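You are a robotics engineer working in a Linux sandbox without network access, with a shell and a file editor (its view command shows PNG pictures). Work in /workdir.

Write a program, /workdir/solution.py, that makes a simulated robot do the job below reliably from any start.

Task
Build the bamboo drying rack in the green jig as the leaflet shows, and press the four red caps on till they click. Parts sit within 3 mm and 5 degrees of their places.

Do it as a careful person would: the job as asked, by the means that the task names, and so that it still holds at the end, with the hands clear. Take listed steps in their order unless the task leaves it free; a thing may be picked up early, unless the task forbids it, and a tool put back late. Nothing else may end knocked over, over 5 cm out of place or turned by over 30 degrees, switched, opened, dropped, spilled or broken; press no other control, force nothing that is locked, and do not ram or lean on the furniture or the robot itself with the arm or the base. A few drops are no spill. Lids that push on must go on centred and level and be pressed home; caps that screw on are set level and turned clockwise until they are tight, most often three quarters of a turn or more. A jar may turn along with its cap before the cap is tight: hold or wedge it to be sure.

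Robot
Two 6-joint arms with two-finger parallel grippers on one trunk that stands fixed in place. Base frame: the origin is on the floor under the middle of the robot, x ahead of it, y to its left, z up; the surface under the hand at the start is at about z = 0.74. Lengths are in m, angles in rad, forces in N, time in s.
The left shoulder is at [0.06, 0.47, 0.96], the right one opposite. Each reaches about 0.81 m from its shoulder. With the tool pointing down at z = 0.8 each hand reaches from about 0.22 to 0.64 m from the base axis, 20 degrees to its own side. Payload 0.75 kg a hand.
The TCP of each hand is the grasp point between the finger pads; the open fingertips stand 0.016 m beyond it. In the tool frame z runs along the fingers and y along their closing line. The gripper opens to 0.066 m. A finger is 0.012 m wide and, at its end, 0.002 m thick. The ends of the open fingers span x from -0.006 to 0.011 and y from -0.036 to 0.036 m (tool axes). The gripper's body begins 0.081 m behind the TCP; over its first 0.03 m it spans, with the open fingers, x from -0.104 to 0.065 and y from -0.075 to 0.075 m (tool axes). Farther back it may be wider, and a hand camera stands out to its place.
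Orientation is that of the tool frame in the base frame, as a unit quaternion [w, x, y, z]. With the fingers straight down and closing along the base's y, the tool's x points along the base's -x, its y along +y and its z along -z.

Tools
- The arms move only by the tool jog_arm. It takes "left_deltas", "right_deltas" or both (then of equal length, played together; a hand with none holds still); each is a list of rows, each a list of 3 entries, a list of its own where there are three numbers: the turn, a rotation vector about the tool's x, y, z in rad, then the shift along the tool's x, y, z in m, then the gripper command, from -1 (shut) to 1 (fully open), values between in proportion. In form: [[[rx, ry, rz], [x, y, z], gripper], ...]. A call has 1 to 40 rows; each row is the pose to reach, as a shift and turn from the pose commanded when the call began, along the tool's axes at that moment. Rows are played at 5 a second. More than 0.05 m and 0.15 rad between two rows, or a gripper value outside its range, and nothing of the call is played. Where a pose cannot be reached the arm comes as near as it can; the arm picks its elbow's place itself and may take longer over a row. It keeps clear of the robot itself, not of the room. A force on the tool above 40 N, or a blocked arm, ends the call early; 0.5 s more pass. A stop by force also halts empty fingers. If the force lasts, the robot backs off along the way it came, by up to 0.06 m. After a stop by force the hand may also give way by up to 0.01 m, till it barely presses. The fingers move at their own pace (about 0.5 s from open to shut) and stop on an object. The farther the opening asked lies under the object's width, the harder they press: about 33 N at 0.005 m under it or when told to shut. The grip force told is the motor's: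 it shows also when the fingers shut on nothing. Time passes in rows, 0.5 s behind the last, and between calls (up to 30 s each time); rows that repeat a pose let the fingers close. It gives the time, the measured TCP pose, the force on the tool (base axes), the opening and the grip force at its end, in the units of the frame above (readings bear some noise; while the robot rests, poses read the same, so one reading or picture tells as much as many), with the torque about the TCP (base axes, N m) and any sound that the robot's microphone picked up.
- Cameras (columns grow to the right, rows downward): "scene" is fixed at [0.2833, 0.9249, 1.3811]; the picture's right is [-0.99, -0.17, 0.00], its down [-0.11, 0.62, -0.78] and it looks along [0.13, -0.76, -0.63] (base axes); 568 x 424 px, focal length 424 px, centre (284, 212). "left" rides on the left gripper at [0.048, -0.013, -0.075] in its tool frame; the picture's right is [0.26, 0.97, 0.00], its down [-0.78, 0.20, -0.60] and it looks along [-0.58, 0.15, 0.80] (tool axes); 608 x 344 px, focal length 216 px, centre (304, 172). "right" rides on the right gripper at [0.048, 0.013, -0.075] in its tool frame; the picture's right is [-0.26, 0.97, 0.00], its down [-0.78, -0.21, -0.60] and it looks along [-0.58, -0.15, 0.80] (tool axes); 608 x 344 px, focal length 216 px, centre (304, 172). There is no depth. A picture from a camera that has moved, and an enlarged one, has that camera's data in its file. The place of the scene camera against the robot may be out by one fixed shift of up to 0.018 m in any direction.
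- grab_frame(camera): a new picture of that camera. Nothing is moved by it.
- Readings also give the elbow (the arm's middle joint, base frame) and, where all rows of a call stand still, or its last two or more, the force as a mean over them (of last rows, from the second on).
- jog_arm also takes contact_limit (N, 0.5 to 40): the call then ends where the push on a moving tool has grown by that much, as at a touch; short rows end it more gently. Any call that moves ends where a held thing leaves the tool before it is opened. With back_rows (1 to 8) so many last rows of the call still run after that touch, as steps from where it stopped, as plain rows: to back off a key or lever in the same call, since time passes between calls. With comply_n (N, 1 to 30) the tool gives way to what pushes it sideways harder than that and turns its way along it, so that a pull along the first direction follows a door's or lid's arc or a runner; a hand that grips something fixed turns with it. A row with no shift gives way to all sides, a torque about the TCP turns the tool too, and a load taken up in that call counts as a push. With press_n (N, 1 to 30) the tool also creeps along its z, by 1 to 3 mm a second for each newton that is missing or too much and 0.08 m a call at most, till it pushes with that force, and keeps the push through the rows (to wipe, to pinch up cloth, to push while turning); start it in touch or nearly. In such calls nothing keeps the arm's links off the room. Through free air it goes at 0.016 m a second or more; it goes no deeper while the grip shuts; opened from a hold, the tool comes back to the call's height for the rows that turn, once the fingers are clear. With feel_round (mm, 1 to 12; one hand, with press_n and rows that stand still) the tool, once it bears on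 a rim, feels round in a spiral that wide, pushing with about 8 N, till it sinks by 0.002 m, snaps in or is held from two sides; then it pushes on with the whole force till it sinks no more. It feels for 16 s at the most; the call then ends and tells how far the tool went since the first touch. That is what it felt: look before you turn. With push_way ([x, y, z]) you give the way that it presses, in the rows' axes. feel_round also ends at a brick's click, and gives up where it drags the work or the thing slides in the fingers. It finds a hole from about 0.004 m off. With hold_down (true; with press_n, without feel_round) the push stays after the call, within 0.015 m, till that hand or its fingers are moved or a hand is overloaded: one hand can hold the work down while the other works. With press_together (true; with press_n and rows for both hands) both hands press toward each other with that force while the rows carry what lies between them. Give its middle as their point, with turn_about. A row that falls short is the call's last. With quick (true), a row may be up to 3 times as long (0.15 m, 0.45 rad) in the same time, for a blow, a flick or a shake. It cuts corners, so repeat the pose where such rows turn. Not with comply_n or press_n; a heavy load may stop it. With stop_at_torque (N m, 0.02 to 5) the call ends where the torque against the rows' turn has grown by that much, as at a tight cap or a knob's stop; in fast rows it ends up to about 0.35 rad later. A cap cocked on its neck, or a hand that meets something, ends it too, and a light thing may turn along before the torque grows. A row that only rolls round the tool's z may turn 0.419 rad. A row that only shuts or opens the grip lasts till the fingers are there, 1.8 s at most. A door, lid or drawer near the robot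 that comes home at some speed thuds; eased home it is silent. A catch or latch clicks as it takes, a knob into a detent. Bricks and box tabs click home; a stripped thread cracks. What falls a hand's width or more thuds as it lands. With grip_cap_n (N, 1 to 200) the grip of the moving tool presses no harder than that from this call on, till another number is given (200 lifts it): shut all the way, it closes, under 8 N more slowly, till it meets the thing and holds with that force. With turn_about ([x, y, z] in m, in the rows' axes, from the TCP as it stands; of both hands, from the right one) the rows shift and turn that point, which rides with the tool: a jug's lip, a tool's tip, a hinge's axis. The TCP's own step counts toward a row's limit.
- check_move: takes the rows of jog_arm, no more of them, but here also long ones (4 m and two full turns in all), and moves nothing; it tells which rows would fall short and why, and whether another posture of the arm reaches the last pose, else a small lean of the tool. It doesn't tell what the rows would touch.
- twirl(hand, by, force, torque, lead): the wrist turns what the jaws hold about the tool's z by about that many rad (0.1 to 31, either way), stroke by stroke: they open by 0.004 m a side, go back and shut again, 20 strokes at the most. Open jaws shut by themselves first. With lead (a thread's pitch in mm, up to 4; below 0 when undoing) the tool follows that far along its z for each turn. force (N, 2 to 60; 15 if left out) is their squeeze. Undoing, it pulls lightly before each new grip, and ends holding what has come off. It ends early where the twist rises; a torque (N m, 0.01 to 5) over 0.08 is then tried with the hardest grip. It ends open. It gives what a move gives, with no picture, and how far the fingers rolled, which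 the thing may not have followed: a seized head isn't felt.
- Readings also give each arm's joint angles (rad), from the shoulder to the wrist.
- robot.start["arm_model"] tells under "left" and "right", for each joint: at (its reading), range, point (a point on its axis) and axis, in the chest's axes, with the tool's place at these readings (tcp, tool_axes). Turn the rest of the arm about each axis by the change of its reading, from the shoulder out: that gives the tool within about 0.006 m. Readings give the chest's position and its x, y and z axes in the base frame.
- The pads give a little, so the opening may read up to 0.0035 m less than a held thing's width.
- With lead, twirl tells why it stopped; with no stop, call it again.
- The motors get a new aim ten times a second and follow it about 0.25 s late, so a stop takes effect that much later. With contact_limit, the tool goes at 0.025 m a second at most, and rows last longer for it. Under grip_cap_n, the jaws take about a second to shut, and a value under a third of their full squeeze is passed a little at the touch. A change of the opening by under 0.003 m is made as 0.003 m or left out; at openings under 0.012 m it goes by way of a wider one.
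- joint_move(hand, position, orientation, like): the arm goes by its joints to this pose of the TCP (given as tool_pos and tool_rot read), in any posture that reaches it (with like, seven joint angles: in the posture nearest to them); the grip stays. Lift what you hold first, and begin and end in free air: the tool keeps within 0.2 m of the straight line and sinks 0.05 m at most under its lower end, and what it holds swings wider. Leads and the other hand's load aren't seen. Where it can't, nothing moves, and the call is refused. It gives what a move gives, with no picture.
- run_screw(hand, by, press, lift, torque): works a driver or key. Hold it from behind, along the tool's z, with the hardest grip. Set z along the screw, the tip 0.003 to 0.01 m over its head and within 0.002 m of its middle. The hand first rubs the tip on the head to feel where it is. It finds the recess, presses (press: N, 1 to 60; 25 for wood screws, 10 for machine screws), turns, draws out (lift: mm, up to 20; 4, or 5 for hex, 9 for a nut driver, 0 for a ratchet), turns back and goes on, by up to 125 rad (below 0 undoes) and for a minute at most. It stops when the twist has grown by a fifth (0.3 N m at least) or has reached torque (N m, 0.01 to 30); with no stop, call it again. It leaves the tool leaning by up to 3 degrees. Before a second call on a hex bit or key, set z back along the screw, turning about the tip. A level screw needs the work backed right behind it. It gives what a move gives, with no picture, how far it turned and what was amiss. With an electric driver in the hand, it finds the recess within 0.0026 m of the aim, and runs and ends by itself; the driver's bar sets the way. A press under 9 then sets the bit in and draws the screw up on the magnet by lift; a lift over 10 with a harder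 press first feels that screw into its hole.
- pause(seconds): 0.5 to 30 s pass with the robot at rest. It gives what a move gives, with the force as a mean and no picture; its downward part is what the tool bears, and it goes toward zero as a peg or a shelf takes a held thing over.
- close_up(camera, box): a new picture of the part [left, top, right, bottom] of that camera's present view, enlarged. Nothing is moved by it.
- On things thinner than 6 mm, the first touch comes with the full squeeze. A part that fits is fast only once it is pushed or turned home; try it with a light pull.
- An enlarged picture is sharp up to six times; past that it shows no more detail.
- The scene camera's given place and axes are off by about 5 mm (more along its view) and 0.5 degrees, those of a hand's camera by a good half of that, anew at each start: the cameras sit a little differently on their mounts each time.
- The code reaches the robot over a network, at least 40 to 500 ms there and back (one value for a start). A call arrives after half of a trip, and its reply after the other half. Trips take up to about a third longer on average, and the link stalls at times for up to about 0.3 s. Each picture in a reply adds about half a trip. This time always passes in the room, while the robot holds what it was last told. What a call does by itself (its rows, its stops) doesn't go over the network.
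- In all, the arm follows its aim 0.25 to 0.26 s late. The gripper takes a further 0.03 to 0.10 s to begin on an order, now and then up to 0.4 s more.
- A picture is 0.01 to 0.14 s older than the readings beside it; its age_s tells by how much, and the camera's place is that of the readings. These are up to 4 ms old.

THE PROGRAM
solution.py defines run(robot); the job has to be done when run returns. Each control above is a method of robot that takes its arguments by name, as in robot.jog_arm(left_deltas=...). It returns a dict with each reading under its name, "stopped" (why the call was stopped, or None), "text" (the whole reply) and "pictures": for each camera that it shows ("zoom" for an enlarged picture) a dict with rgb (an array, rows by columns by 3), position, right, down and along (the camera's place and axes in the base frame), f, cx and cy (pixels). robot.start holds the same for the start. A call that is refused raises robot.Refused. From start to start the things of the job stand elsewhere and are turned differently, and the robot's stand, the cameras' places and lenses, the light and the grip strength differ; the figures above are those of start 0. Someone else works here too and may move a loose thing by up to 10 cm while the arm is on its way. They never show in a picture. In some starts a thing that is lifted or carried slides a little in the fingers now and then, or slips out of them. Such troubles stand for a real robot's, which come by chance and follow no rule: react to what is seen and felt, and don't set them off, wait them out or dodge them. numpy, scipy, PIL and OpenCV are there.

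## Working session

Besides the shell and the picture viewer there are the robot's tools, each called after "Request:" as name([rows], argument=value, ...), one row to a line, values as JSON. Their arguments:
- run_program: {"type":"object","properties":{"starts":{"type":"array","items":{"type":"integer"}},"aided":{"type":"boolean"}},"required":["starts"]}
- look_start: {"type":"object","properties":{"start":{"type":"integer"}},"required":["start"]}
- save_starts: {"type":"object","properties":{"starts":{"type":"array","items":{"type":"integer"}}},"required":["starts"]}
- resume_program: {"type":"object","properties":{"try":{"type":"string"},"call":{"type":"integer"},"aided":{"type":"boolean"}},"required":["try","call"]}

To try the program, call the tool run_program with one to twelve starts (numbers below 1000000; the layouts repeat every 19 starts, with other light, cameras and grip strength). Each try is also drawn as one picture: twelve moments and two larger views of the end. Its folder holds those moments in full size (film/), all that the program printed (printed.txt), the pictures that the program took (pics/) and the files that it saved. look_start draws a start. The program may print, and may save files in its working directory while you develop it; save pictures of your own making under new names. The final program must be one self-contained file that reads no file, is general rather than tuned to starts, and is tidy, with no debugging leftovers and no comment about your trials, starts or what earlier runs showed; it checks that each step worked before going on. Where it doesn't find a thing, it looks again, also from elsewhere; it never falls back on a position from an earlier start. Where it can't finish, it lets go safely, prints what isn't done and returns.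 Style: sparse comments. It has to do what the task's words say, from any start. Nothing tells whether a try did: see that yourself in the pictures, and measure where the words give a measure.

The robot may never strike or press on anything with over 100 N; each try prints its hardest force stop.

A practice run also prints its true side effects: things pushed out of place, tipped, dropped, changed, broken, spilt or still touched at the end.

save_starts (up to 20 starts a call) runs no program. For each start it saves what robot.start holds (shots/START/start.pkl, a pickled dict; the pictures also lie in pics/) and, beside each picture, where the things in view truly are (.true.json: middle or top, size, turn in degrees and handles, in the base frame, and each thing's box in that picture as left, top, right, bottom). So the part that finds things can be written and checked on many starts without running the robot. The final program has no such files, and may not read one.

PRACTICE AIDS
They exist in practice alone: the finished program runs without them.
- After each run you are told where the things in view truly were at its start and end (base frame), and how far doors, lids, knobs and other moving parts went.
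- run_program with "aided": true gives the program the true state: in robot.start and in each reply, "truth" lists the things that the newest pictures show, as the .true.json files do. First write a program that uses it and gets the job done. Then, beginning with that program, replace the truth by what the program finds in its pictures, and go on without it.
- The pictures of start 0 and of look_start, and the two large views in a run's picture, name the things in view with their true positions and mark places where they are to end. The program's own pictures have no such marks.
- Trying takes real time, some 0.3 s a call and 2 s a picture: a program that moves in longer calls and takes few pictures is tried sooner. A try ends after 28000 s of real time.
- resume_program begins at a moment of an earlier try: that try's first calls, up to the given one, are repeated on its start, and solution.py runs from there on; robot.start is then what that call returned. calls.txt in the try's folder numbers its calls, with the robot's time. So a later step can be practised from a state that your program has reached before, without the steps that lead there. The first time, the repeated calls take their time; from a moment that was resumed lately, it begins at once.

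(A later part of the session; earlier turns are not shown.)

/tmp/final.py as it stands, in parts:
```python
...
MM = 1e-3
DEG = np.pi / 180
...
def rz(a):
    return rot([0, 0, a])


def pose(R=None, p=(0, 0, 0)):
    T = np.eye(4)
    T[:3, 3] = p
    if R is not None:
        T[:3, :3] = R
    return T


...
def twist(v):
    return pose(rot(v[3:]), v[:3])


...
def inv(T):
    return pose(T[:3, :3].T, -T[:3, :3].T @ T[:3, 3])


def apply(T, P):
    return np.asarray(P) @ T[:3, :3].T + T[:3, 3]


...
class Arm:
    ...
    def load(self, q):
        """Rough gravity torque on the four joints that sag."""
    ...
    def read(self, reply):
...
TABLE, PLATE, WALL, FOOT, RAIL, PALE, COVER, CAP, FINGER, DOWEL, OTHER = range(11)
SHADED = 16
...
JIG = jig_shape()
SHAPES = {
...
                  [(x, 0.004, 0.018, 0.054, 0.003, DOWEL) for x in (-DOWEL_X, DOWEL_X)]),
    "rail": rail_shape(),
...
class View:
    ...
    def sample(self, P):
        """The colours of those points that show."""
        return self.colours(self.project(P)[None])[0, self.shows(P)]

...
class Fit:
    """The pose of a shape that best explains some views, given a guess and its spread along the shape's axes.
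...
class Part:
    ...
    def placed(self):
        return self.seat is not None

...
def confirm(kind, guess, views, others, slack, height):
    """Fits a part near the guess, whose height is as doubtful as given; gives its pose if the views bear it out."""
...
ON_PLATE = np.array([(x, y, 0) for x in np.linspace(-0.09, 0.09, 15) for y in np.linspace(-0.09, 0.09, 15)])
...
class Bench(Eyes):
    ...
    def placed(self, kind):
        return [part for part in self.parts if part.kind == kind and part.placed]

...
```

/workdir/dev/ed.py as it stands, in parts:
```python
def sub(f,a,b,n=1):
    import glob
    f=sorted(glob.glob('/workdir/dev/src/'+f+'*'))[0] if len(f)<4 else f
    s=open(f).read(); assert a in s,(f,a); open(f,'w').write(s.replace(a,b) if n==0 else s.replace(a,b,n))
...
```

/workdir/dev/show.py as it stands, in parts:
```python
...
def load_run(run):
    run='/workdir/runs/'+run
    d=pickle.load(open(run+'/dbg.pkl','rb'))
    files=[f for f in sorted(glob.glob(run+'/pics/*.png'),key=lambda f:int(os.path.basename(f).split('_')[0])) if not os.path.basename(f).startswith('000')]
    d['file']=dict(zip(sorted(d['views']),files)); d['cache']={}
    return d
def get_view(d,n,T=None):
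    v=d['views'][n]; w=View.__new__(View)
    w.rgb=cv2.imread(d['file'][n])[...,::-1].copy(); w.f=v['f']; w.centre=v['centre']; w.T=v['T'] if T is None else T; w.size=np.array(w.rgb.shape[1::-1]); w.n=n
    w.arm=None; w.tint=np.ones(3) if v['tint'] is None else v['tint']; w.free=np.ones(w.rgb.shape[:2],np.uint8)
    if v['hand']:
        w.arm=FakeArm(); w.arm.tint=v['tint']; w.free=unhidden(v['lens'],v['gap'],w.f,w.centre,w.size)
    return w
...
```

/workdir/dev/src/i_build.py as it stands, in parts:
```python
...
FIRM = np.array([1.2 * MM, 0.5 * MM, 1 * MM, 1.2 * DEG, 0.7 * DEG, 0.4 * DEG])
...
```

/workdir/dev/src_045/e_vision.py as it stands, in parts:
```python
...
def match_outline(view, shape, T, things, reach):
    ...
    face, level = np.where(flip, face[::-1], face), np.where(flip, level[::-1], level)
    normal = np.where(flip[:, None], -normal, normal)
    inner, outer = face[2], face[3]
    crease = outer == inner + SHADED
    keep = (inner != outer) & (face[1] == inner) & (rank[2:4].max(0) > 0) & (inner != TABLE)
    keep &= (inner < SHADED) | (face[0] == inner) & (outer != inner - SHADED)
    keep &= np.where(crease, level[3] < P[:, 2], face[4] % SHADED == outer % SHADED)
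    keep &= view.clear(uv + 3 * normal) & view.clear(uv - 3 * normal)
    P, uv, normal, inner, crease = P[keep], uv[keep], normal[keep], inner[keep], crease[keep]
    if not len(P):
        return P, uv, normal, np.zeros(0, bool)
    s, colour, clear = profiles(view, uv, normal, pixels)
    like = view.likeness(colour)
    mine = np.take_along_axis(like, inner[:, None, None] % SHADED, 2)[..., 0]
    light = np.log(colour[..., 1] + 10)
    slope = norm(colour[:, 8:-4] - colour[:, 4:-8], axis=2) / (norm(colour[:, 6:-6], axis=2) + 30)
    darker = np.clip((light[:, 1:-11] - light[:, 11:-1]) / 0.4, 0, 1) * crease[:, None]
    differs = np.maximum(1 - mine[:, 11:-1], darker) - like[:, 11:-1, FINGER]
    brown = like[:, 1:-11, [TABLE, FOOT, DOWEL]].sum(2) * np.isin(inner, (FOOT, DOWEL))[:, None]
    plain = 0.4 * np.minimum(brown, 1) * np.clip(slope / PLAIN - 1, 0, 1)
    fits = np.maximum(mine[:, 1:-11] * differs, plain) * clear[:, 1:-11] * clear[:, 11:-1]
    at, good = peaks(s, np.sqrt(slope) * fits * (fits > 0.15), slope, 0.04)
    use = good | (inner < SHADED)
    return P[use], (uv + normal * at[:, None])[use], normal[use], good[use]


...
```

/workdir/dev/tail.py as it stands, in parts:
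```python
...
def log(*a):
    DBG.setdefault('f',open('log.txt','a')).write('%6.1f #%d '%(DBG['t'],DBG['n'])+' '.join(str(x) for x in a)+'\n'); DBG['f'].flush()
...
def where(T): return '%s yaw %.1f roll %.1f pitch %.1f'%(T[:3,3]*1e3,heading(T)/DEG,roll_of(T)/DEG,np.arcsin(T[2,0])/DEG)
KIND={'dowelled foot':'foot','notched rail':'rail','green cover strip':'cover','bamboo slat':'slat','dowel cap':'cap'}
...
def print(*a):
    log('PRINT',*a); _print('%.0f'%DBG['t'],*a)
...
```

View /workdir/pics/a.png

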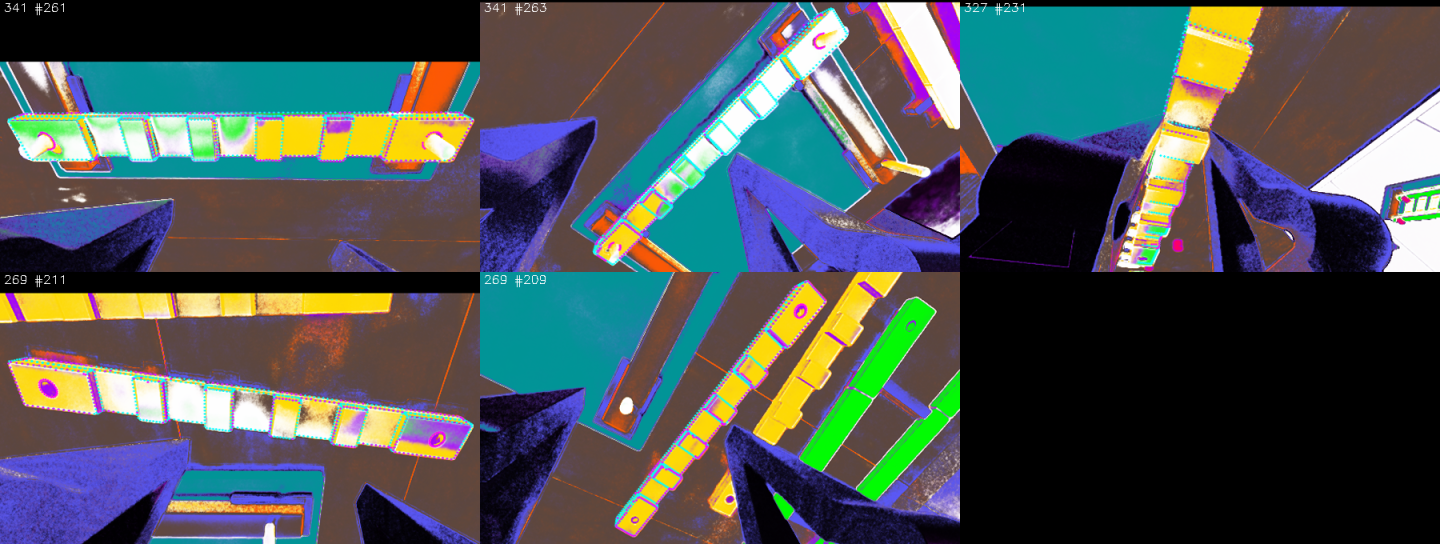

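```bash
cd /workdir; ls shots | wc -l; ls shots/1000 shots/1000/pics; cat > dev/t_bright.py <<'EOF'
exec(open('/workdir/dev/lib.py').read())
JIGS={**{k:(.36,.165) for k in (0,6,16)},**{k:(.41,.115) for k in (1,3,5,7,9,11,12,14)},10:(.41,.165),13:(.41,.165),2:(.41,.215),**{k:(.41,.315) for k in (4,8,15,17)},18:(.46,.165)}
import json
def level(rgb,cam,s):
    T=pose(np.array([cam['right'],cam['down'],cam['along']]).T,cam['position'])
    P=ON_PLATE*[.7,.7,1]+[*JIGS[s%19],.752]
    X=apply(inv(T),P); uv=(cam['f']*X[:,:2]/X[:,2:]+[cam['cx'],cam['cy']]).astype(int)
    ok=(X[:,2]>0)&(uv>0).all(1)&(uv<rgb.shape[1::-1]).all(1)
    c=rgb[uv[ok,1],uv[ok,0]].astype(float); c=c[(c[:,1]>1.1*c[:,0])&(c[:,1]>40)]
    return np.percentile(c[:,1],75) if len(c)>15 else 0
rows=[]
for p in sorted(glob.glob('shots/*/start.pkl')):
    s=int(p.split('/')[1]); st=pickle.load(open(p,'rb'))
    pics=st['pictures']
    rows.append((s,*[level(np.asarray(pics[h]['rgb']),pics[h],s) for h in ('left','right','scene')],*[np.asarray(pics[h]['rgb']).mean() for h in ('left','right','scene')],*[100*(np.asarray(pics[h]['rgb'])[...,0]>250).mean() for h in ('left','right')]))
pickle.dump(rows,open('dev/bright.pkl','wb'))
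R=np.array(rows)
np.set_printoptions(precision=0)
for k in range(1,9): print(k,np.percentile(R[R[:,k]>0,k],[0,5,25,50,75,95,100]))
print(R[np.argsort(-R[:,1])[:12]])
EOF
python dev/t_bright.py; ls runs/048_start117/pics | head -5; python - <<'EOF'
exec(open('/workdir/dev/show.py').read().split("if __name__")[0])
np.set_printoptions(precision=0)
for run in sorted(glob.glob('/workdir/runs/04[1-58]_start*')):
    r=os.path.basename(run); d=load_run(r)
    out={}
    for f in d['fits'][:80]:
        if f['pieces'][0][0]=='jig' and f['share']>.6:
            n,T,_,_=f['views'][0]; v=get_view(d,n,T)
            c=v.sample(apply(f['T'],ON_PLATE))
            if len(c)>30: out.setdefault(d['views'][n]['hand'],{})[n]=np.median(c[:,1])
    print(r,{h:np.percentile(list(x.values()),[0,50,100]) for h,x in out.items()})
EOF
```

```text
79
shots/1000:
pics
start.pkl

shots/1000/pics:
000_left.json
000_left.png
000_left.true.json
000_right.json
000_right.png
000_right.true.json
000_scene.json
000_scene.png
000_scene.true.json
1 [ 87. 107. 116. 131. 144. 163. 172.]
2 [ 92. 102. 113. 122. 137. 165. 172.]
3 [ 88. 102. 118. 134. 143. 158. 168.]
4 [ 64.  69.  76.  82.  88.  99. 105.]
5 [ 64.  69.  76.  83.  91. 102. 114.]
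6 [ 75.  81.  86.  94. 101. 109. 117.]
7 [ 0.  0.  0.  1.  6.  9. 11.]
8 [ 0.  0.  0.  0.  5. 12. 13.]
[[  17.  172.  149.  149.  100.   96.  109.    9.   10.]
 [1041.  170.  165.  164.   99.   99.  117.    6.   11.]
 [1015.  167.  113.  155.   97.   78.   98.    8.    0.]
 [1004.  164.  172.  143.  105.  114.   97.   10.   12.]
 [  18.  163.  121.  147.   85.   86.  103.    7.    0.]
 [1018.  163.  113.  137.   98.   79.   81.    8.    1.]
 [1025.  162.  170.    0.   91.  103.  109.    8.   12.]
 [1053.  160.  155.  144.   96.  100.  102.    0.    7.]
 [1017.  158.  137.  160.   98.   95.  109.    8.    5.]
 [   5.  155.  129.  168.   92.   91.  101.    8.    4.]
 [   3.  155.  112.  125.   91.   78.   82.    8.    0.]
 [1002.  154.  131.  145.   86.   84.  102.    7.    1.]]
000_left.json
000_left.png
000_right.json
000_right.png
000_scene.json
041_start25 {'left': array([127., 138., 149.]), 'right': array([ 79., 126., 144.])}
041_start31 {'left': array([119., 165., 174.]), 'right': array([ 86., 146., 165.])}
041_start46 {'left': array([116., 140., 164.]), 'right': array([126., 135., 150.])}
041_start52 {'left': array([124., 132., 140.]), 'right': array([101., 131., 139.])}
042_start25 {'left': array([128., 135., 149.]), 'right': array([ 78., 130., 145.])}
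042_start60 {'left': array([135., 138., 144.]), 'right': array([116., 142., 151.])}
042_start61 {'left': array([115., 135., 150.]), 'right': array([122., 132., 148.])}
042_start62 {'left': array([ 89., 128., 140.]), 'right': array([ 76., 125., 139.])}
043_start61 {'left': array([115., 134., 150.]), 'right': array([121., 132., 147.])}
043_start65 {'left': array([110., 132., 148.]), 'right': array([121., 132., 151.])}
043_start67 {'left': array([121., 146., 163.]), 'right': array([105., 122., 137.])}
043_start71 {'left': array([121., 131., 152.]), 'right': array([112., 122., 132.])}
043_start72 {'left': array([115., 128., 136.]), 'right': array([118., 131., 141.])}
043_start75 {'left': array([103., 122., 131.]), 'right': array([134., 147., 162.])}
044_start67 {'left': array([120., 146., 164.]), 'right': array([105., 122., 138.])}
044_start76 {'left': array([139., 162., 183.]), 'right': array([149., 162., 179.])}
044_start77 {'left': array([123., 150., 171.]), 'right': array([117., 146., 158.])}
044_start78 {'left': array([115., 126., 147.]), 'right': array([118., 133., 142.])}
044_start82 {'left': array([112., 126., 135.]), 'right': array([ 79., 114., 129.])}
044_start86 {'left': array([110., 152., 168.]), 'right': array([134., 165., 175.])}
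044_start89 {'left': array([ 90., 144., 155.]), 'right': array([ 71., 104., 110.])}
044_start93 {'left': array([ 80., 126., 136.]), 'right': array([ 99., 110., 121.])}
045_start102 {'left': array([114., 136., 152.]), 'right': array([ 96., 127., 134.])}
045_start104 {'left': array([ 94., 136., 141.]), 'right': array([ 94., 122., 131.])}
045_start106 {'left': array([126., 156., 166.]), 'right': array([139., 164., 185.])}
045_start107 {'left': array([ 85., 113., 118.]), 'right': array([ 79., 121., 141.])}
045_start111 {'left': array([128., 146., 167.]), 'right': array([ 92., 149., 169.])}
045_start86 {'left': array([108., 152., 168.]), 'right': array([128., 165., 175.])}
045_start89 {'left': array([ 92., 145., 155.]), 'right': array([ 74., 105., 111.])}
045_start98 {'left': array([129., 136., 157.]), 'right': array([ 99., 130., 139.])}
048_start117 {'left': array([177., 199., 218.]), 'right': array([ 92., 129., 145.])}
048_start120 {'left': array([138., 151., 161.]), 'right': array([104., 148., 163.])}
048_start123 {'left': array([100., 122., 136.]), 'right': array([106., 127., 150.])}
048_start129 {'left': array([114., 126., 137.]), 'right': array([116., 124., 138.])}
048_start134 {'left': array([116., 128., 141.]), 'right': array([ 64., 112., 123.])}
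048_start98 {'left': array([129., 135., 156.]), 'right': array([ 98., 130., 139.])}
```

```bash
cd /workdir; cat > /tmp/st.py <<'EOF'
import glob,re,numpy as np,os
for run in sorted(glob.glob('/workdir/runs/04[1-58]_start*')):
    L=open(run+'/log.txt').read().splitlines(); o={}
    last=None
    for l in L:
        m=re.search(r'confirm (\w+) fit.*share ([\d.]+) shown [\d.]+ colour ([\d.]+)',l)
        if m: last=m
        if 'VERIFY' in l and 'True' in l and last: o.setdefault(last[1],[]).append((float(last[2]),float(last[3])))
    print(os.path.basename(run).ljust(14),'  '.join('%s %.2f/%.2f'%(k,*np.min(v,0)) for k,v in o.items()))
EOF
python /tmp/st.py
```

```text
041_start25    foot 0.70/0.11  rail 0.70/0.76  slat 0.94/0.91  cover 0.86/0.86  cap 0.75/0.92
041_start31    foot 0.75/0.37  rail 0.69/0.74  slat 0.86/0.85  cover 0.89/0.77  cap 0.60/0.92
041_start46    foot 0.79/0.62  rail 0.63/0.54  slat 0.81/0.86  cover 0.88/0.88  cap 0.84/0.95
041_start52    foot 0.70/0.21  rail 0.74/0.67  slat 0.82/0.68  cover 0.96/0.90  cap 0.78/0.92
042_start25    foot 0.77/0.34  rail 0.68/0.75  slat 0.92/0.94  cover 0.84/0.80
042_start60    foot 0.76/0.15  rail 0.77/0.67  slat 0.84/0.77  cover 0.97/0.89
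042_start61    foot 0.70/0.38  rail 0.80/0.74  slat 0.84/0.86  cover 0.94/0.91
042_start62    foot 0.77/0.60  rail 0.77/0.68  slat 0.78/0.63  cover 0.94/0.90
043_start61    foot 0.82/0.55  rail 0.78/0.75  slat 0.89/0.85  cover 0.93/0.91
043_start65    foot 0.76/0.23  rail 0.73/0.73  slat 0.91/0.91  cover 0.91/0.88
043_start67    foot 0.72/0.41  rail 0.73/0.77  slat 0.89/0.98
043_start71    foot 0.81/0.29  rail 0.78/0.73  slat 0.84/0.69  cover 0.95/0.91
043_start72    foot 0.74/0.48  rail 0.74/0.73  slat 0.87/0.87  cover 0.90/0.92
043_start75    foot 0.75/0.36  rail 0.79/0.63  slat 0.93/0.86  cover 0.95/0.91
044_start67    foot 0.69/0.45  rail 0.72/0.76  slat 0.86/0.94  cover 0.95/0.92
044_start76    foot 0.80/0.30  rail 0.65/0.78  slat 0.88/0.76  cover 0.92/0.85
044_start77    foot 0.74/0.46  rail 0.59/0.73  slat 0.82/0.78  cover 0.92/0.91
044_start78    foot 0.81/0.51  rail 0.78/0.66  slat 0.94/0.85  cover 0.93/0.89
044_start82    foot 0.68/0.35  rail 0.73/0.70  slat 0.82/0.82  cover 0.93/0.91
044_start86    foot 0.73/0.26  rail 0.71/0.71  slat 0.86/0.78  cover 0.96/0.90
044_start89    foot 0.81/0.55  rail 0.73/0.75  slat 0.86/0.84  cover 0.86/0.85
044_start93    foot 0.80/0.52  rail 0.74/0.75  slat 0.85/0.84  cover 0.91/0.86
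045_start102   foot 0.79/0.41  rail 0.78/0.64  slat 0.90/0.82  cover 0.94/0.88
045_start104   foot 0.77/0.30  rail 0.81/0.70  slat 0.92/0.85  cover 0.97/0.88
045_start106   foot 0.82/0.15  rail 0.71/0.72  slat 0.83/0.75  cover 0.93/0.88
045_start107   foot 0.76/0.48  rail 0.77/0.63  slat 0.90/0.81  cover 0.94/0.90
045_start111   foot 0.81/0.44  rail 0.71/0.67  slat 0.91/0.71  cover 0.91/0.83
045_start86    foot 0.79/0.39  rail 0.74/0.67  slat 0.87/0.77  cover 0.95/0.87
045_start89    foot 0.76/0.39  rail 0.72/0.75  slat 0.82/0.76  cover 0.86/0.86
045_start98    foot 0.73/0.29  rail 0.81/0.76  slat 0.89/0.81  cover 0.95/0.92
048_start117   foot 0.73/0.06
048_start120   foot 0.77/0.37  rail 0.71/0.72  slat 0.93/0.92  cover 0.90/0.87
048_start123   foot 0.75/0.31  rail 0.77/0.64  slat 0.83/0.72  cover 0.96/0.92
048_start129   foot 0.73/0.54  rail 0.78/0.75  slat 0.89/0.84  cover 0.88/0.89
048_start134   foot 0.82/0.66  rail 0.77/0.71  slat 0.87/0.71  cover 0.90/0.90
048_start98    foot 0.77/0.30  rail 0.80/0.75  slat 0.89/0.87  cover 0.96/0.92
```

```bash
cd /workdir; cat > dev/t_gain.py <<'EOF'
# usage: t_gain.py gain kinds... : replays verify/in-hand fits with the pictures brightened
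exec(open('/workdir/dev/show.py').read().split("if __name__")[0])
import re, multiprocessing as mp
LAST={}
def trace(kind,*a):
    if kind=='confirm': LAST['c']=(a[1].share,a[3],a[1].T)
def cases(r):
    d=load_run(r); placed=[]; out=[]; last=None; jig=None; held=None
    for l in open('/workdir/runs/%s/log.txt'%r):
        m=re.search(r'adjust \d+ cost \d+ \[([^\]]*)\] yaw ([-\d.]+)',l)
        if m: jig=pose(rz(float(m[2])*DEG),np.array(m[1].split(),float)/1e3)
        m=re.search(r'confirm (\w+) fit (\d+)',l)
        if m: last=(m[1],int(m[2]))
        m=re.search(r'VERIFY (\w+) True',l)
        if m:
            f=d['fits'][last[1]]; placed=[p for p in placed if not(p[0]==m[1] and norm(p[1][:3,3]-f['T'][:3,3])<.01)]
            out.append(('verify',m[1],last[1],[(JIG,jig)]+[(SHAPES[k],T) for k,T in placed])); placed.append((m[1],f['T']))
        m=re.search(r'#\d+ in_hand fit (\d+)',l)
        if m: held=int(m[1])
        if ' anchor ' in l and held:
            out.append(('hand',d['fits'][held]['pieces'][0][0],held,[(JIG,jig)]+[(SHAPES[k],T) for k,T in placed])); held=None
        if 'WAY' in l and last: out.append(('loose',last[0],last[1],[(JIG,jig)]+[(SHAPES[k],T) for k,T in placed if norm(T[:3,3]-d['fits'][last[1]]['T'][:3,3])>.01]))
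    return d,out
def job(r):
    d,cs=cases(r); res=[]; rng=np.random.default_rng(0)
    for what,kind,i,others in cs:
        if kind not in KINDS: continue
        f=d['fits'][i]; views=[get_view(d,n,T) for n,T,_,_ in f['views']]
        for v in views: v.rgb=np.clip(v.rgb*GAIN,0,255).astype(np.uint8); v.arm.gain=GAIN
        g=f['T']@twist(rng.normal(size=6)*[.7e-3,.4e-3,.5e-3,.003,.002,.003])
        if what=='hand':
            fit=Fit(SHAPES[kind],g,views,FIRM,others,(4,2,1)); T,share,col,ok=fit.T,fit.share,0,fit.share>.35
        else:
            ok=confirm(kind,g,views,others,(.35 if what=='verify' else 1)*MM,4*MM) is not None; share,col,T=LAST['c']
        P=SHAPES[kind].bounds*(kind!='cap'); err=norm(apply(T,P)-apply(f['T'],P),axis=1).max()
        res.append((what,kind,r,i,share,col,err*1e3,ok))
    return res
if __name__=='__main__':
    GAIN=float(sys.argv[1]); KINDS=sys.argv[2].split(',')
    runs=[os.path.basename(r) for p in (sys.argv[3:] or ['044_*','048_start12*','048_start134','045_start1*']) for r in sorted(glob.glob('/workdir/runs/'+p))]
    cv2.setNumThreads(1)
    R=sum(mp.Pool(min(8,os.cpu_count())).map(job,runs,1),[])
    for k in KINDS:
        for w in ('loose','hand','verify'):
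            x=np.array([r[4:] for r in R if r[:2]==(w,k)],float)
            if len(x): print('%-5s %-6s n %3d share %s colour %s err %s bad %d refused %d'%(k,w,len(x),np.percentile(x[:,0],[0,10,50]).round(2),np.percentile(x[:,1],[0,10,50]).round(2),np.percentile(x[:,2],[50,90,100]).round(1),(x[:,2]>2.5).sum(),(x[:,3]==0).sum()))
    pickle.dump(R,open('/tmp/gain.pkl','wb'))
EOF
nproc; export OMP_NUM_THREADS=1 OPENBLAS_NUM_THREADS=1; time python dev/t_gain.py 1 foot,rail,slat,cover,cap; time python dev/t_gain.py 1.5 foot,rail,slat,cover,cap
```

```text
2
foot  loose  n  56 share [0.66 0.72 0.78] colour [0.26 0.42 0.59] err [0.4 2.  3.5] bad 4 refused 0
foot  hand   n  39 share [0.73 0.79 0.88] colour [0. 0. 0.] err [1.  1.7 2.2] bad 0 refused 0
foot  verify n  48 share [0.7  0.73 0.81] colour [0.15 0.29 0.46] err [0.2 0.4 1.3] bad 0 refused 0
rail  loose  n  43 share [0.78 0.84 0.87] colour [0.71 0.74 0.81] err [ 0.1 33.8 42.2] bad 5 refused 0
rail  hand   n  43 share [0.41 0.75 0.89] colour [0. 0. 0.] err [0.5 1.4 3.6] bad 2 refused 0
rail  verify n  36 share [0.6  0.7  0.74] colour [0.63 0.65 0.73] err [0.1 0.4 0.9] bad 0 refused 0
slat  loose  n 146 share [0.76 0.89 0.96] colour [0.25 0.6  0.92] err [0.1 0.3 1.1] bad 0 refused 0
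slat  hand   n  86 share [0.59 0.77 0.93] colour [0. 0. 0.] err [0.3 1.  3.5] bad 2 refused 0
slat  verify n 313 share [0.8  0.9  0.95] colour [0.7  0.86 0.95] err [0.1 0.4 1.9] bad 0 refused 0
cover loose  n  37 share [0.89 0.96 0.99] colour [0.94 0.96 0.98] err [0.1 0.2 0.3] bad 0 refused 0
cover hand   n  35 share [0.83 0.94 0.97] colour [0. 0. 0.] err [0.3 0.7 0.9] bad 0 refused 0
cover verify n  36 share [0.88 0.9  0.95] colour [0.84 0.87 0.91] err [0.2 0.3 0.4] bad 0 refused 0
cap   loose  n  98 share [0.24 0.93 0.99] colour [0.71 0.91 0.96] err [ 0.4  1.  10. ] bad 1 refused 1
cap   hand   n  71 share [0.67 0.86 1.  ] colour [0. 0. 0.] err [0.5 1.1 1.4] bad 0 refused 0
foot  loose  n  56 share [0.65 0.73 0.79] colour [0.2  0.4  0.62] err [0.4 1.9 3.3] bad 2 refused 0
foot  hand   n  39 share [0.77 0.82 0.87] colour [0. 0. 0.] err [1.  1.8 2.3] bad 0 refused 0
foot  verify n  48 share [0.7  0.74 0.8 ] colour [0.09 0.25 0.45] err [0.2 0.6 1.5] bad 0 refused 0
rail  loose  n  43 share [0.35 0.4  0.64] colour [0.42 0.5  0.67] err [ 0.2  1.7 42.1] bad 3 refused 14
rail  hand   n  43 share [0.41 0.59 0.72] colour [0. 0. 0.] err [0.8 1.9 3.1] bad 2 refused 0
rail  verify n  36 share [0.38 0.5  0.62] colour [0.61 0.63 0.7 ] err [ 0.6 42.3 42.9] bad 11 refused 3
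slat  loose  n 146 share [0.76 0.87 0.93] colour [0.3  0.63 0.92] err [0.2 0.6 2.2] bad 0 refused 0
slat  hand   n  86 share [0.47 0.66 0.82] colour [0. 0. 0.] err [0.5 1.  3.1] bad 2 refused 0
slat  verify n 313 share [0.72 0.86 0.93] colour [0.66 0.88 0.95] err [0.2 0.7 3. ] bad 2 refused 0
cover loose  n  37 share [0.62 0.82 0.96] colour [0.31 0.61 0.91] err [0.1 0.2 0.9] bad 0 refused 2
cover hand   n  35 share [0.56 0.91 0.97] colour [0. 0. 0.] err [0.4 0.9 1.7] bad 0 refused 0
cover verify n  36 share [0.63 0.71 0.79] colour [0.43 0.58 0.72] err [0.2 0.6 1.4] bad 0 refused 1
cap   loose  n  98 share [0.61 0.92 0.99] colour [0.2  0.71 0.93] err [0.4 1.1 2.1] bad 0 refused 2
cap   hand   n  71 share [0.47 0.74 0.97] colour [0. 0. 0.] err [0.5 1.2 1.8] bad 0 refused 0
real	4m13.797s
user	7m51.552s
sys	0m6.354s

real	5m24.304s
user	9m51.708s
sys	0m6.027s
```

```bash
cd /workdir; export OMP_NUM_THREADS=1 OPENBLAS_NUM_THREADS=1; cat > /tmp/bad.py <<'EOF'
import pickle
for r in pickle.load(open('/tmp/gain.pkl','rb')):
    if r[6]>2.5 or not r[7]: print(*r[:4],'share %.2f col %.2f err %.1f'%r[4:7],r[7])
EOF
time python dev/t_gain.py 1 rail; python /tmp/bad.py; cat dev/src/c_shapes.py | sed -n 1,164p
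```

```text
rail  loose  n  43 share [0.79 0.83 0.87] colour [0.71 0.74 0.81] err [ 0.1 33.8 42.2] bad 5 refused 0
rail  hand   n  43 share [0.35 0.76 0.91] colour [0. 0. 0.] err [0.7 1.7 1.9] bad 0 refused 0
rail  verify n  36 share [0.58 0.69 0.74] colour [0.63 0.65 0.73] err [0.2 0.5 7. ] bad 1 refused 0
verify rail 044_start77 340 share 0.58 col 0.77 err 7.0 True
loose rail 044_start86 439 share 0.81 col 0.77 err 42.2 True
loose rail 044_start86 523 share 0.84 col 0.80 err 42.2 True
loose rail 044_start86 608 share 0.79 col 0.79 err 42.2 True
loose rail 044_start86 692 share 0.84 col 0.79 err 42.2 True
loose rail 044_start86 823 share 0.85 col 0.79 err 42.2 True

# ---------------------------------------------------------------- shapes

TABLE, PLATE, WALL, FOOT, RAIL, PALE, COVER, CAP, FINGER, DOWEL, OTHER = range(11)
SHADED = 16
HALF_WIDTH = 0.012
DOWEL_X, HOLE_X, NOTCH_PITCH = 0.075, 0.122, 0.042
PLATE_HEIGHT = 0.012


def box(xs, ys, zs, material):
    lo, hi = np.sort(np.array([xs, ys, zs]) * MM, axis=1).T
    return lo, hi, material


def circle(x, radius, z, n=24):
    a = np.arange(n) * 2 * np.pi / n
    out = np.c_[np.cos(a), np.sin(a), 0 * a]
    return out * radius + [x, 0, z], np.cross([0, 0, 1], out)


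class Shape:
    """Boxes and upright pins (x, radius, bottom, top, rounding, material), with the origin under their middle."""

    def __init__(self, boxes=(), pins=(), holes=(), nodes=(), step=3 * MM):
        self.pins = pins
        self.lo, self.hi, self.materials = (np.array([b[k] for b in boxes]) for k in range(3))
        if boxes:
            self.length, self.height = 2 * self.hi[:, 0].max(), self.hi[:, 2].max()
            self.material = boxes[0][2]
        else:
            self.length, self.height, self.material = 2 * pins[0][1], pins[0][3], pins[0][5]
        edges = [self.box_edge(lo, hi, axis, a, b, step)
                 for lo, hi, _ in boxes for axis in range(3) for a in (0, 1) for b in (0, 1)]
        edges += [circle(x, r, z0, 40) for x, r, z0, *_ in pins if not boxes]
        self.edges = [np.vstack(e) for e in zip(*edges)]
        ends = [(x + s * r, s * r, z) for x, r, z0, z1, _, _ in pins for s, z in ((-1, z0), (1, z1))]
        ends = np.array(ends + [corner for b in boxes for corner in b[:2]])
        self.bounds = np.array([ends.min(0), ends.max(0)])
        self.core = np.array([(x, y, min(self.height, 0.018) - 0.001) for y in (-0.004, 0.004)
                              for x in np.linspace(-0.5, 0.5, 20) * (self.length - 0.012)])
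        self.pegs = np.array([(x, 0, z) for x, _, z0, z1, _, _ in pins if boxes
                              for z in np.linspace(z0 + 0.015, z1 - 0.004, 4)]).reshape(-1, 3)
        across = np.linspace(-9 * MM, 9 * MM, 10)
        self.holes = [circle(x, 4.8 * MM, self.height) for x in holes]
        self.nodes = [(np.c_[x + 0 * across, across, self.height + 0 * across], np.tile([0.0, 1, 0], (10, 1)))
                      for x in nodes]

    @staticmethod
    def box_edge(lo, hi, axis, a, b, step):
        size = hi[axis] - lo[axis]
        n = max(2, int(size / (step if size > 0.03 else step / 1.5)))
        P = np.empty((n, 3))
        P[:, axis] = lo[axis] + size * (np.arange(n) + 0.5) / n
        P[:, (axis + 1) % 3] = (lo, hi)[a][(axis + 1) % 3]
        P[:, (axis + 2) % 3] = (lo, hi)[b][(axis + 2) % 3]
        return P, np.tile(np.eye(3)[axis], (n, 1))

    def outline(self, eye):
        """Edge points with their directions, as seen from the eye."""
        edges = [self.edges]
        for x, r, z0, z1, rounding, _ in self.pins:
            to_eye = eye - [x, 0, z1 - rounding]
            slant = np.arccos(min(1, r / norm(to_eye[:2])))
            turns = np.arctan2(to_eye[1], to_eye[0]) + np.linspace(slant, 2 * np.pi - slant, int(r / 0.00036))
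            out = np.c_[np.cos(turns), np.sin(turns), 0 * turns]
            rise = np.linspace(z0 + MM, z1 - rounding, 12)[:, None] * [0, 0, 1] + [x, 0, 0]
            edges += [(rise + r * side, np.tile([0.0, 0, 1], (len(rise), 1))) for side in out[[0, -1]]]
            away, above = out @ to_eye - (r - rounding), to_eye[2]
            up = np.arctan2(above, away) - np.arccos(np.minimum(rounding / np.hypot(away, above), 1))
            crest = out * (r - rounding + rounding * np.cos(up))[:, None] + [x, 0, z1 - rounding]
            crest[:, 2] += rounding * np.sin(up)
            edges.append((crest, unit(np.gradient(crest, axis=0))))
        return [np.vstack(e) for e in zip(*edges)]

    def may_hit(self, eye, rays):
        with np.errstate(divide="ignore", invalid="ignore"):
            a, b = (self.bounds[:, None] - eye) / rays
        return np.maximum(a, b).min(1) >= np.minimum(a, b).max(1)

    def cast(self, eye, rays, up):
        """Depth and material of the first hit of each ray, and whether that is a steep face, which lies in shade."""
        depths, shaded, materials = [], [], list(self.materials)
        with np.errstate(divide="ignore", invalid="ignore"):
            if materials:
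                a, b = (self.lo - eye) / rays[:, None], (self.hi - eye) / rays[:, None]
                entry = np.minimum(a, b)
                near, far = entry.max(2), np.maximum(a, b).min(2)
                depths = list(np.where((far >= near) & (near > 0), near, np.inf).T)
                shaded = list(np.take_along_axis(-np.sign(rays) * up < 0.55, entry.argmax(2), 1).T)
            for x, r, z0, z1, rounding, material in self.pins:
                depths.append(pin_depth(eye - [x, 0, z0], rays, r, z1 - z0, rounding))
                shaded.append(np.zeros(len(rays), bool))
                materials.append(material)
        first, each = np.argmin(depths, axis=0), np.arange(len(rays))
        return np.array(depths)[first, each], np.array(materials)[first], np.array(shaded)[first, each]

    def distance(self, P):
        """Signed distance of each point to the shape."""
        gaps = []
        if len(self.materials):
            d = np.maximum(self.lo - P[:, None], P[:, None] - self.hi)
            gaps = list((norm(np.maximum(d, 0), axis=2) + np.minimum(d.max(2), 0)).T)
        for x, r, z0, z1, _, _ in self.pins:
            d = np.c_[np.hypot(P[:, 0] - x, P[:, 1]) - r, np.maximum(z0 - P[:, 2], P[:, 2] - z1)]
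            gaps.append(norm(np.maximum(d, 0), axis=1) + np.minimum(d.max(1), 0))
        return np.min(gaps, axis=0)


def pin_depth(eye, rays, radius, height, rounding):
    a, b = (rays[:, :2] ** 2).sum(1), rays[:, :2] @ eye[:2]
    root = np.sqrt(b * b - a * (eye[:2] @ eye[:2] - radius ** 2))
    c, d = -eye[2] / rays[:, 2], (height - eye[2]) / rays[:, 2]
    near, far = np.maximum((-b - root) / a, np.minimum(c, d)), np.minimum((-b + root) / a, np.maximum(c, d))
    depth = np.where((far >= near) & (near > 0), near, np.inf)
    open_rays = np.flatnonzero(np.isfinite(depth))
    for _ in range(8):
        P = eye + rays[open_rays] * depth[open_rays, None]
        beyond = np.maximum(1 - (radius - rounding) / norm(P[:, :2], axis=1, keepdims=True), 0)
        out = np.c_[P[:, :2] * beyond, np.maximum(P[:, 2] - height + rounding, 0)]
        gap, closing = norm(out, axis=1) - rounding, -(unit(out) * rays[open_rays]).sum(1)
        depth[open_rays] += np.where(gap < 1e-6, 0, np.where(closing > 0, gap / closing, np.inf))
        open_rays = open_rays[(gap >= 1e-6) & (closing > 0)]
    return depth


def jig_shape():
    boxes = [box((-114.7, 114.7), (-154.7, 154.7), (-12, 0), PLATE)]
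    for s in (-1, 1):
        for y in (-122, 122):
            boxes.append(box((s * 100.8, s * 106.8), (y - 18.8, y + 18.8), (0, 6), WALL))
            boxes += [box((s * 45, s * 100.8), (y + t * 12.8, y + t * 18.8), (0, 6), WALL) for t in (-1, 1)]
    return Shape(boxes, step=4 * MM)


def rail_shape():
    edges = [-140] + [42 * k + s * 12.8 for k in range(-2, 3) for s in (-1, 1)] + [140]
    teeth = [box(edges[i:i + 2], (-12, 12), (8, 16), RAIL) for i in range(0, 12, 2)]
    return Shape([box((-140, 140), (-12, 12), (0, 8), RAIL)] + teeth, holes=(-HOLE_X, HOLE_X))


JIG = jig_shape()
SHAPES = {
    "foot": Shape([box((-100, 100), (-12, 12), (0, 18), FOOT)],
                  [(x, 0.004, 0.018, 0.054, 0.003, DOWEL) for x in (-DOWEL_X, DOWEL_X)]),
    "rail": rail_shape(),
    "slat": Shape([box((-100, 100), (-12, 12), (0, 8), PALE)], nodes=(-0.035, 0.035)),
    "cover": Shape([box((-140, 140), (-12, 12), (0, 8), COVER)], holes=(-HOLE_X, HOLE_X), nodes=(-0.06, 0.06)),
    "cap": Shape(pins=[(0, 0.0095, 0, 0.018, 0.002, CAP)]),
}
COUNTS = {"foot": 2, "rail": 2, "slat": 5, "cover": 2, "cap": 4}
THIN = ("slat", "cover")
# Where the parts belong in the jig's frame, in the leaflet's order.
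SEATS = ([("foot", shift(y=y)) for y in (-HOLE_X, HOLE_X)]
         + [("rail", pose(rz(np.pi / 2), (x, 0, 0.018))) for x in (DOWEL_X, -DOWEL_X)]
         + [("slat", shift(0, k * NOTCH_PITCH, 0.026)) for k in (2, 1, 0, -1, -2)]
         + [("cover", pose(rz(np.pi / 2), (x, 0, 0.034))) for x in (DOWEL_X, -DOWEL_X)]
         + [("cap", shift(x, y, 0.042)) for y in (HOLE_X, -HOLE_X) for x in (DOWEL_X, -DOWEL_X)])

# Hulls of a finger's blade and knuckle in the tool frame, y counted from its pad.
FINGER_HULLS = [np.array(hull) * MM for hull in (
    [(s * x, y, z) for s in (-1, 1) for x, y, z in ((6, 0, 16), (6, 2.5, 16), (15, 24, -24), (18, 1.5, -50))],
    [(x, y, z) for y in (2, 34) for x, z in ((-19, -48), (-22, -62), (14, -24), (21, -30), (26, -42), (24, -62))])]

real	1m18.074s
user	2m16.227s
sys	0m0.883s
```

```bash
cd /workdir; export OMP_NUM_THREADS=1 OPENBLAS_NUM_THREADS=1; python - <<'EOF'
exec(open('dev/ed.py').read())
sub('/workdir/dev/src/e_vision.py','''    P, uv, normal, inner, crease = P[keep], uv[keep], normal[keep], inner[keep], crease[keep]
''','''    alike = np.where((inner % SHADED == RAIL) & ~np.isin(outer % SHADED, (PALE, DOWEL)), DOWEL, inner % SHADED)
    P, uv, normal, inner, alike, crease = (a[keep] for a in (P, uv, normal, inner, alike, crease))
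''')
sub('/workdir/dev/src/e_vision.py','''inner[:, None, None] % SHADED, 2)''','''alike[:, None, None], 2)''')
EOF
R="044_start7* 044_start93 048_start12* 045_start10*"; set -f; python dev/t_gain.py 1 rail $R; python /tmp/bad.py;  python dev/t_gain.py 1.5 rail $R; python /tmp/bad.py
```

```text
rail  loose  n  25 share [0.9  0.91 0.92] colour [0.71 0.73 0.81] err [0.1 0.2 0.6] bad 0 refused 0
rail  hand   n  27 share [0.61 0.67 0.84] colour [0. 0. 0.] err [0.8 1.5 3.5] bad 1 refused 0
rail  verify n  23 share [0.82 0.83 0.87] colour [0.64 0.64 0.73] err [0.3 1.  1.3] bad 0 refused 0
hand rail 044_start77 374 share 0.61 col 0.00 err 3.5 True
rail  loose  n  25 share [0.76 0.83 0.89] colour [0.55 0.58 0.67] err [0.1 0.3 0.7] bad 0 refused 0
rail  hand   n  27 share [0.58 0.62 0.8 ] colour [0. 0. 0.] err [0.7 1.6 3.3] bad 1 refused 0
rail  verify n  23 share [0.78 0.82 0.86] colour [0.61 0.63 0.69] err [0.3 1.  1.3] bad 0 refused 0
hand rail 044_start77 374 share 0.59 col 0.00 err 3.3 True
```

```bash
cd /workdir; export OMP_NUM_THREADS=1 OPENBLAS_NUM_THREADS=1; python - <<'EOF'
s=open('dev/t_gain.py').read()
s=s.replace("""        res.append((what,kind,r,i,share,col,err*1e3,ok))""","""        n=f['views'][-1][0]; jig=others[0][1]
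        if what=='hand': jig=next(x for x in d['fits'][i:] if x['pieces'][0][0]=='jig')['T']
        tr=d['truths']; true=[t for k in sorted(tr) if k<=n for t in [tr[k]]][-1]
        c=apply(inv(jig)@T,[0,0,{'foot':.027}.get(kind,SHAPES[kind].height/2)])
        es=[c-(np.array(t[1])-[*JIGS[int(r.split('start')[1])%19],.752]) for t in true if KIND.get(t[0])==kind]
        e=min(es,key=norm)*1e3 if es else np.full(3,np.nan)
        res.append((what,kind,r,i,share,col,err*1e3,ok,*e,np.arcsin(T[2,0])/DEG))""")
s=s.replace("def cases(r):","""JIGS={**{k:(.36,.165) for k in (0,6,16)},**{k:(.41,.115) for k in (1,3,5,7,9,11,12,14)},10:(.41,.165),13:(.41,.165),2:(.41,.215),**{k:(.41,.315) for k in (4,8,15,17)},18:(.46,.165)}
def cases(r):""")
s=s.replace("""(x[:,3]==0).sum()))""","""(x[:,3]==0).sum()),end=' ')
            if len(x): y=x[norm(x[:,4:7],axis=1)<8,4:]; print('| true n',len(y),'rms',np.sqrt((y**2).mean(0)).round(2),'max',abs(y).max(0).round(1))""")
s=s.replace("LAST={}","""LAST={}
if os.environ.get('SRC'): exec(''.join(open(f).read() for f in sorted(glob.glob('/workdir/dev/%s/*.py'%os.environ['SRC']))))""")
open('dev/t_gain.py','w').write(s)
EOF
R="044_start7* 044_start93 048_start12* 045_start10* 043_start7* 042_start6*"; set -f; SRC=src_045 python dev/t_gain.py 1 rail $R;  python dev/t_gain.py 1 rail $R;  python /tmp/bad.py
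```

```text
rail  loose  n  38 share [0.79 0.84 0.91] colour [0.71 0.73 0.81] err [0.1 0.2 0.6] bad 0 refused 0 | true n 38 rms [0.66 0.49 0.99 0.21] max [1.5 1.  2.1 0.5]
rail  hand   n  40 share [0.57 0.82 0.91] colour [0. 0. 0.] err [0.7 1.6 1.9] bad 0 refused 0 | true n 40 rms [0.63 1.17 0.86 0.59] max [1.7 2.7 2.  1.1]
rail  verify n  35 share [0.58 0.69 0.78] colour [0.63 0.65 0.73] err [0.1 0.5 7. ] bad 1 refused 0 | true n 35 rms [0.48 0.46 0.58 0.33] max [1.2 1.1 2.7 1.6]
rail  loose  n  38 share [0.9  0.91 0.92] colour [0.71 0.74 0.81] err [0.1 0.2 0.6] bad 0 refused 0 | true n 38 rms [0.66 0.49 0.98 0.21] max [1.5 1.  2.1 0.5]
rail  hand   n  40 share [0.61 0.69 0.84] colour [0. 0. 0.] err [0.7 1.6 3.5] bad 1 refused 0 | true n 40 rms [0.63 1.07 0.84 0.58] max [1.7 2.6 2.  0.9]
rail  verify n  35 share [0.81 0.83 0.86] colour [0.64 0.65 0.73] err [0.3 0.7 1.3] bad 0 refused 0 | true n 35 rms [0.46 0.43 0.38 0.19] max [1.2 1.  0.8 0.6]
hand rail 044_start77 374 share 0.61 col 0.00 err 3.5 True
```

```bash
cd /workdir; export OMP_NUM_THREADS=1 OPENBLAS_NUM_THREADS=1; python - <<'EOF'
exec(open('dev/ed.py').read())
F='/workdir/dev/src/e_vision.py'
sub(F,'''    alike = np.where((inner % SHADED == RAIL) & ~np.isin(outer % SHADED, (PALE, DOWEL)), DOWEL, inner % SHADED)
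    P, uv, normal, inner, alike, crease = (a[keep] for a in (P, uv, normal, inner, alike, crease))
''','''    P, uv, normal, inner, crease = P[keep], uv[keep], normal[keep], inner[keep], crease[keep]
''')
sub(F,'''    mine = np.take_along_axis(like, alike[:, None, None], 2)[..., 0]
''','''    mine = np.take_along_axis(like, inner[:, None, None] % SHADED, 2)[..., 0]
    # Glare makes a rail look as pale as a slat.
    mine = np.array([mine, mine + like[..., PALE] * (inner[:, None] % SHADED == RAIL)])
''')
sub(F,'''np.maximum(1 - mine[:, 11:-1], darker)''','''np.maximum(1 - mine[..., 11:-1], darker)''')
sub(F,'''np.maximum(mine[:, 1:-11] * differs, plain)''','''np.maximum((mine[..., 1:-11] * differs).max(0), plain)''')
s=open('dev/t_gain.py').read()
s=s.replace("""        for v in views: v.rgb=np.clip(v.rgb*GAIN,0,255).astype(np.uint8); v.arm.gain=GAIN
""","""        for v in views: v.rgb=np.clip(v.rgb*(GAIN/lev[d['views'][v.n]['hand']] if GAIN>9 else GAIN),0,255).astype(np.uint8)
""")
s=s.replace("""rng=np.random.default_rng(0)
""","""rng=np.random.default_rng(0); lev={}
    for f in d['fits'][:80]:
        if f['pieces'][0][0]=='jig' and f['share']>.6:
            n,T,_,_=f['views'][0]; c=get_view(d,n,T).sample(apply(f['T'],ON_PLATE))
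            if len(c)>30: lev.setdefault(d['views'][n]['hand'],[]).append(np.median(c[:,1]))
    lev={h:np.median(x) for h,x in lev.items()}
""")
open('dev/t_gain.py','w').write(s)
EOF
R="044_start7* 044_start93 048_start12* 045_start10* 043_start7* 042_start6*"; set -f; python dev/t_gain.py 1 rail $R;  python /tmp/bad.py; python dev/t_gain.py 210 rail,cover,cap $R;  python /tmp/bad.py
```

```text
rail  loose  n  38 share [0.91 0.92 0.93] colour [0.71 0.73 0.81] err [0.1 0.2 0.6] bad 0 refused 0 | true n 38 rms [0.65 0.49 0.99 0.21] max [1.5 1.  2.1 0.5]
rail  hand   n  40 share [0.65 0.85 0.91] colour [0. 0. 0.] err [0.7 1.5 3.2] bad 1 refused 0 | true n 40 rms [0.64 1.08 0.86 0.58] max [1.7 2.6 2.  0.9]
rail  verify n  35 share [0.83 0.85 0.88] colour [0.64 0.65 0.73] err [0.2 0.7 1.2] bad 0 refused 0 | true n 35 rms [0.45 0.43 0.38 0.19] max [1.2 1.  0.8 0.6]
hand rail 044_start77 374 share 0.65 col 0.00 err 3.2 True
rail  loose  n  38 share [0.83 0.85 0.9 ] colour [0.45 0.57 0.65] err [0.1 0.2 0.6] bad 0 refused 0 | true n 38 rms [0.65 0.49 0.98 0.21] max [1.5 1.  2.1 0.5]
rail  hand   n  40 share [0.62 0.69 0.83] colour [0. 0. 0.] err [0.6 1.8 3.4] bad 2 refused 0 | true n 40 rms [0.63 0.99 0.86 0.61] max [1.7 2.4 2.  1.2]
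rail  verify n  35 share [0.79 0.85 0.87] colour [0.58 0.62 0.69] err [0.3 0.7 1.3] bad 0 refused 0 | true n 35 rms [0.46 0.43 0.37 0.19] max [1.3 1.  0.8 0.6]
cover loose  n  38 share [0.69 0.86 0.95] colour [0.25 0.66 0.85] err [0.1 0.2 0.9] bad 0 refused 0 | true n 38 rms [0.97 0.76 1.58 0.73] max [2.4 1.8 3.1 4.3]
cover hand   n  40 share [0.38 0.67 0.97] colour [0. 0. 0.] err [0.4 0.8 1.8] bad 0 refused 0 | true n 40 rms [0.66 0.89 0.83 0.5 ] max [1.4 3.9 3.2 1.5]
cover verify n  38 share [0.69 0.72 0.8 ] colour [0.41 0.53 0.7 ] err [0.2 0.7 1. ] bad 0 refused 0 | true n 38 rms [0.66 0.75 0.37 0.18] max [1.8 2.1 1.  0.4]
cap   loose  n  92 share [0.58 0.96 0.99] colour [0.44 0.67 0.93] err [0.4 0.9 1.5] bad 0 refused 2 | true n 92 rms [1.27 1.09 1.11 0.31] max [4.6 5.1 2.6 1.2]
cap   hand   n  68 share [0.67 0.85 1.  ] colour [0. 0. 0.] err [0.4 0.8 1.6] bad 0 refused 0 | true n 68 rms [1.61 0.98 0.94 0.5 ] max [3.9 2.5 2.  1. ]
hand rail 044_start77 374 share 0.62 col 0.00 err 3.4 True
loose cap 044_start77 630 share 0.63 col 0.50 err 0.6 False
loose cap 044_start77 660 share 0.58 col 0.54 err 1.5 False
hand rail 043_start72 299 share 0.81 col 0.00 err 2.9 True
```

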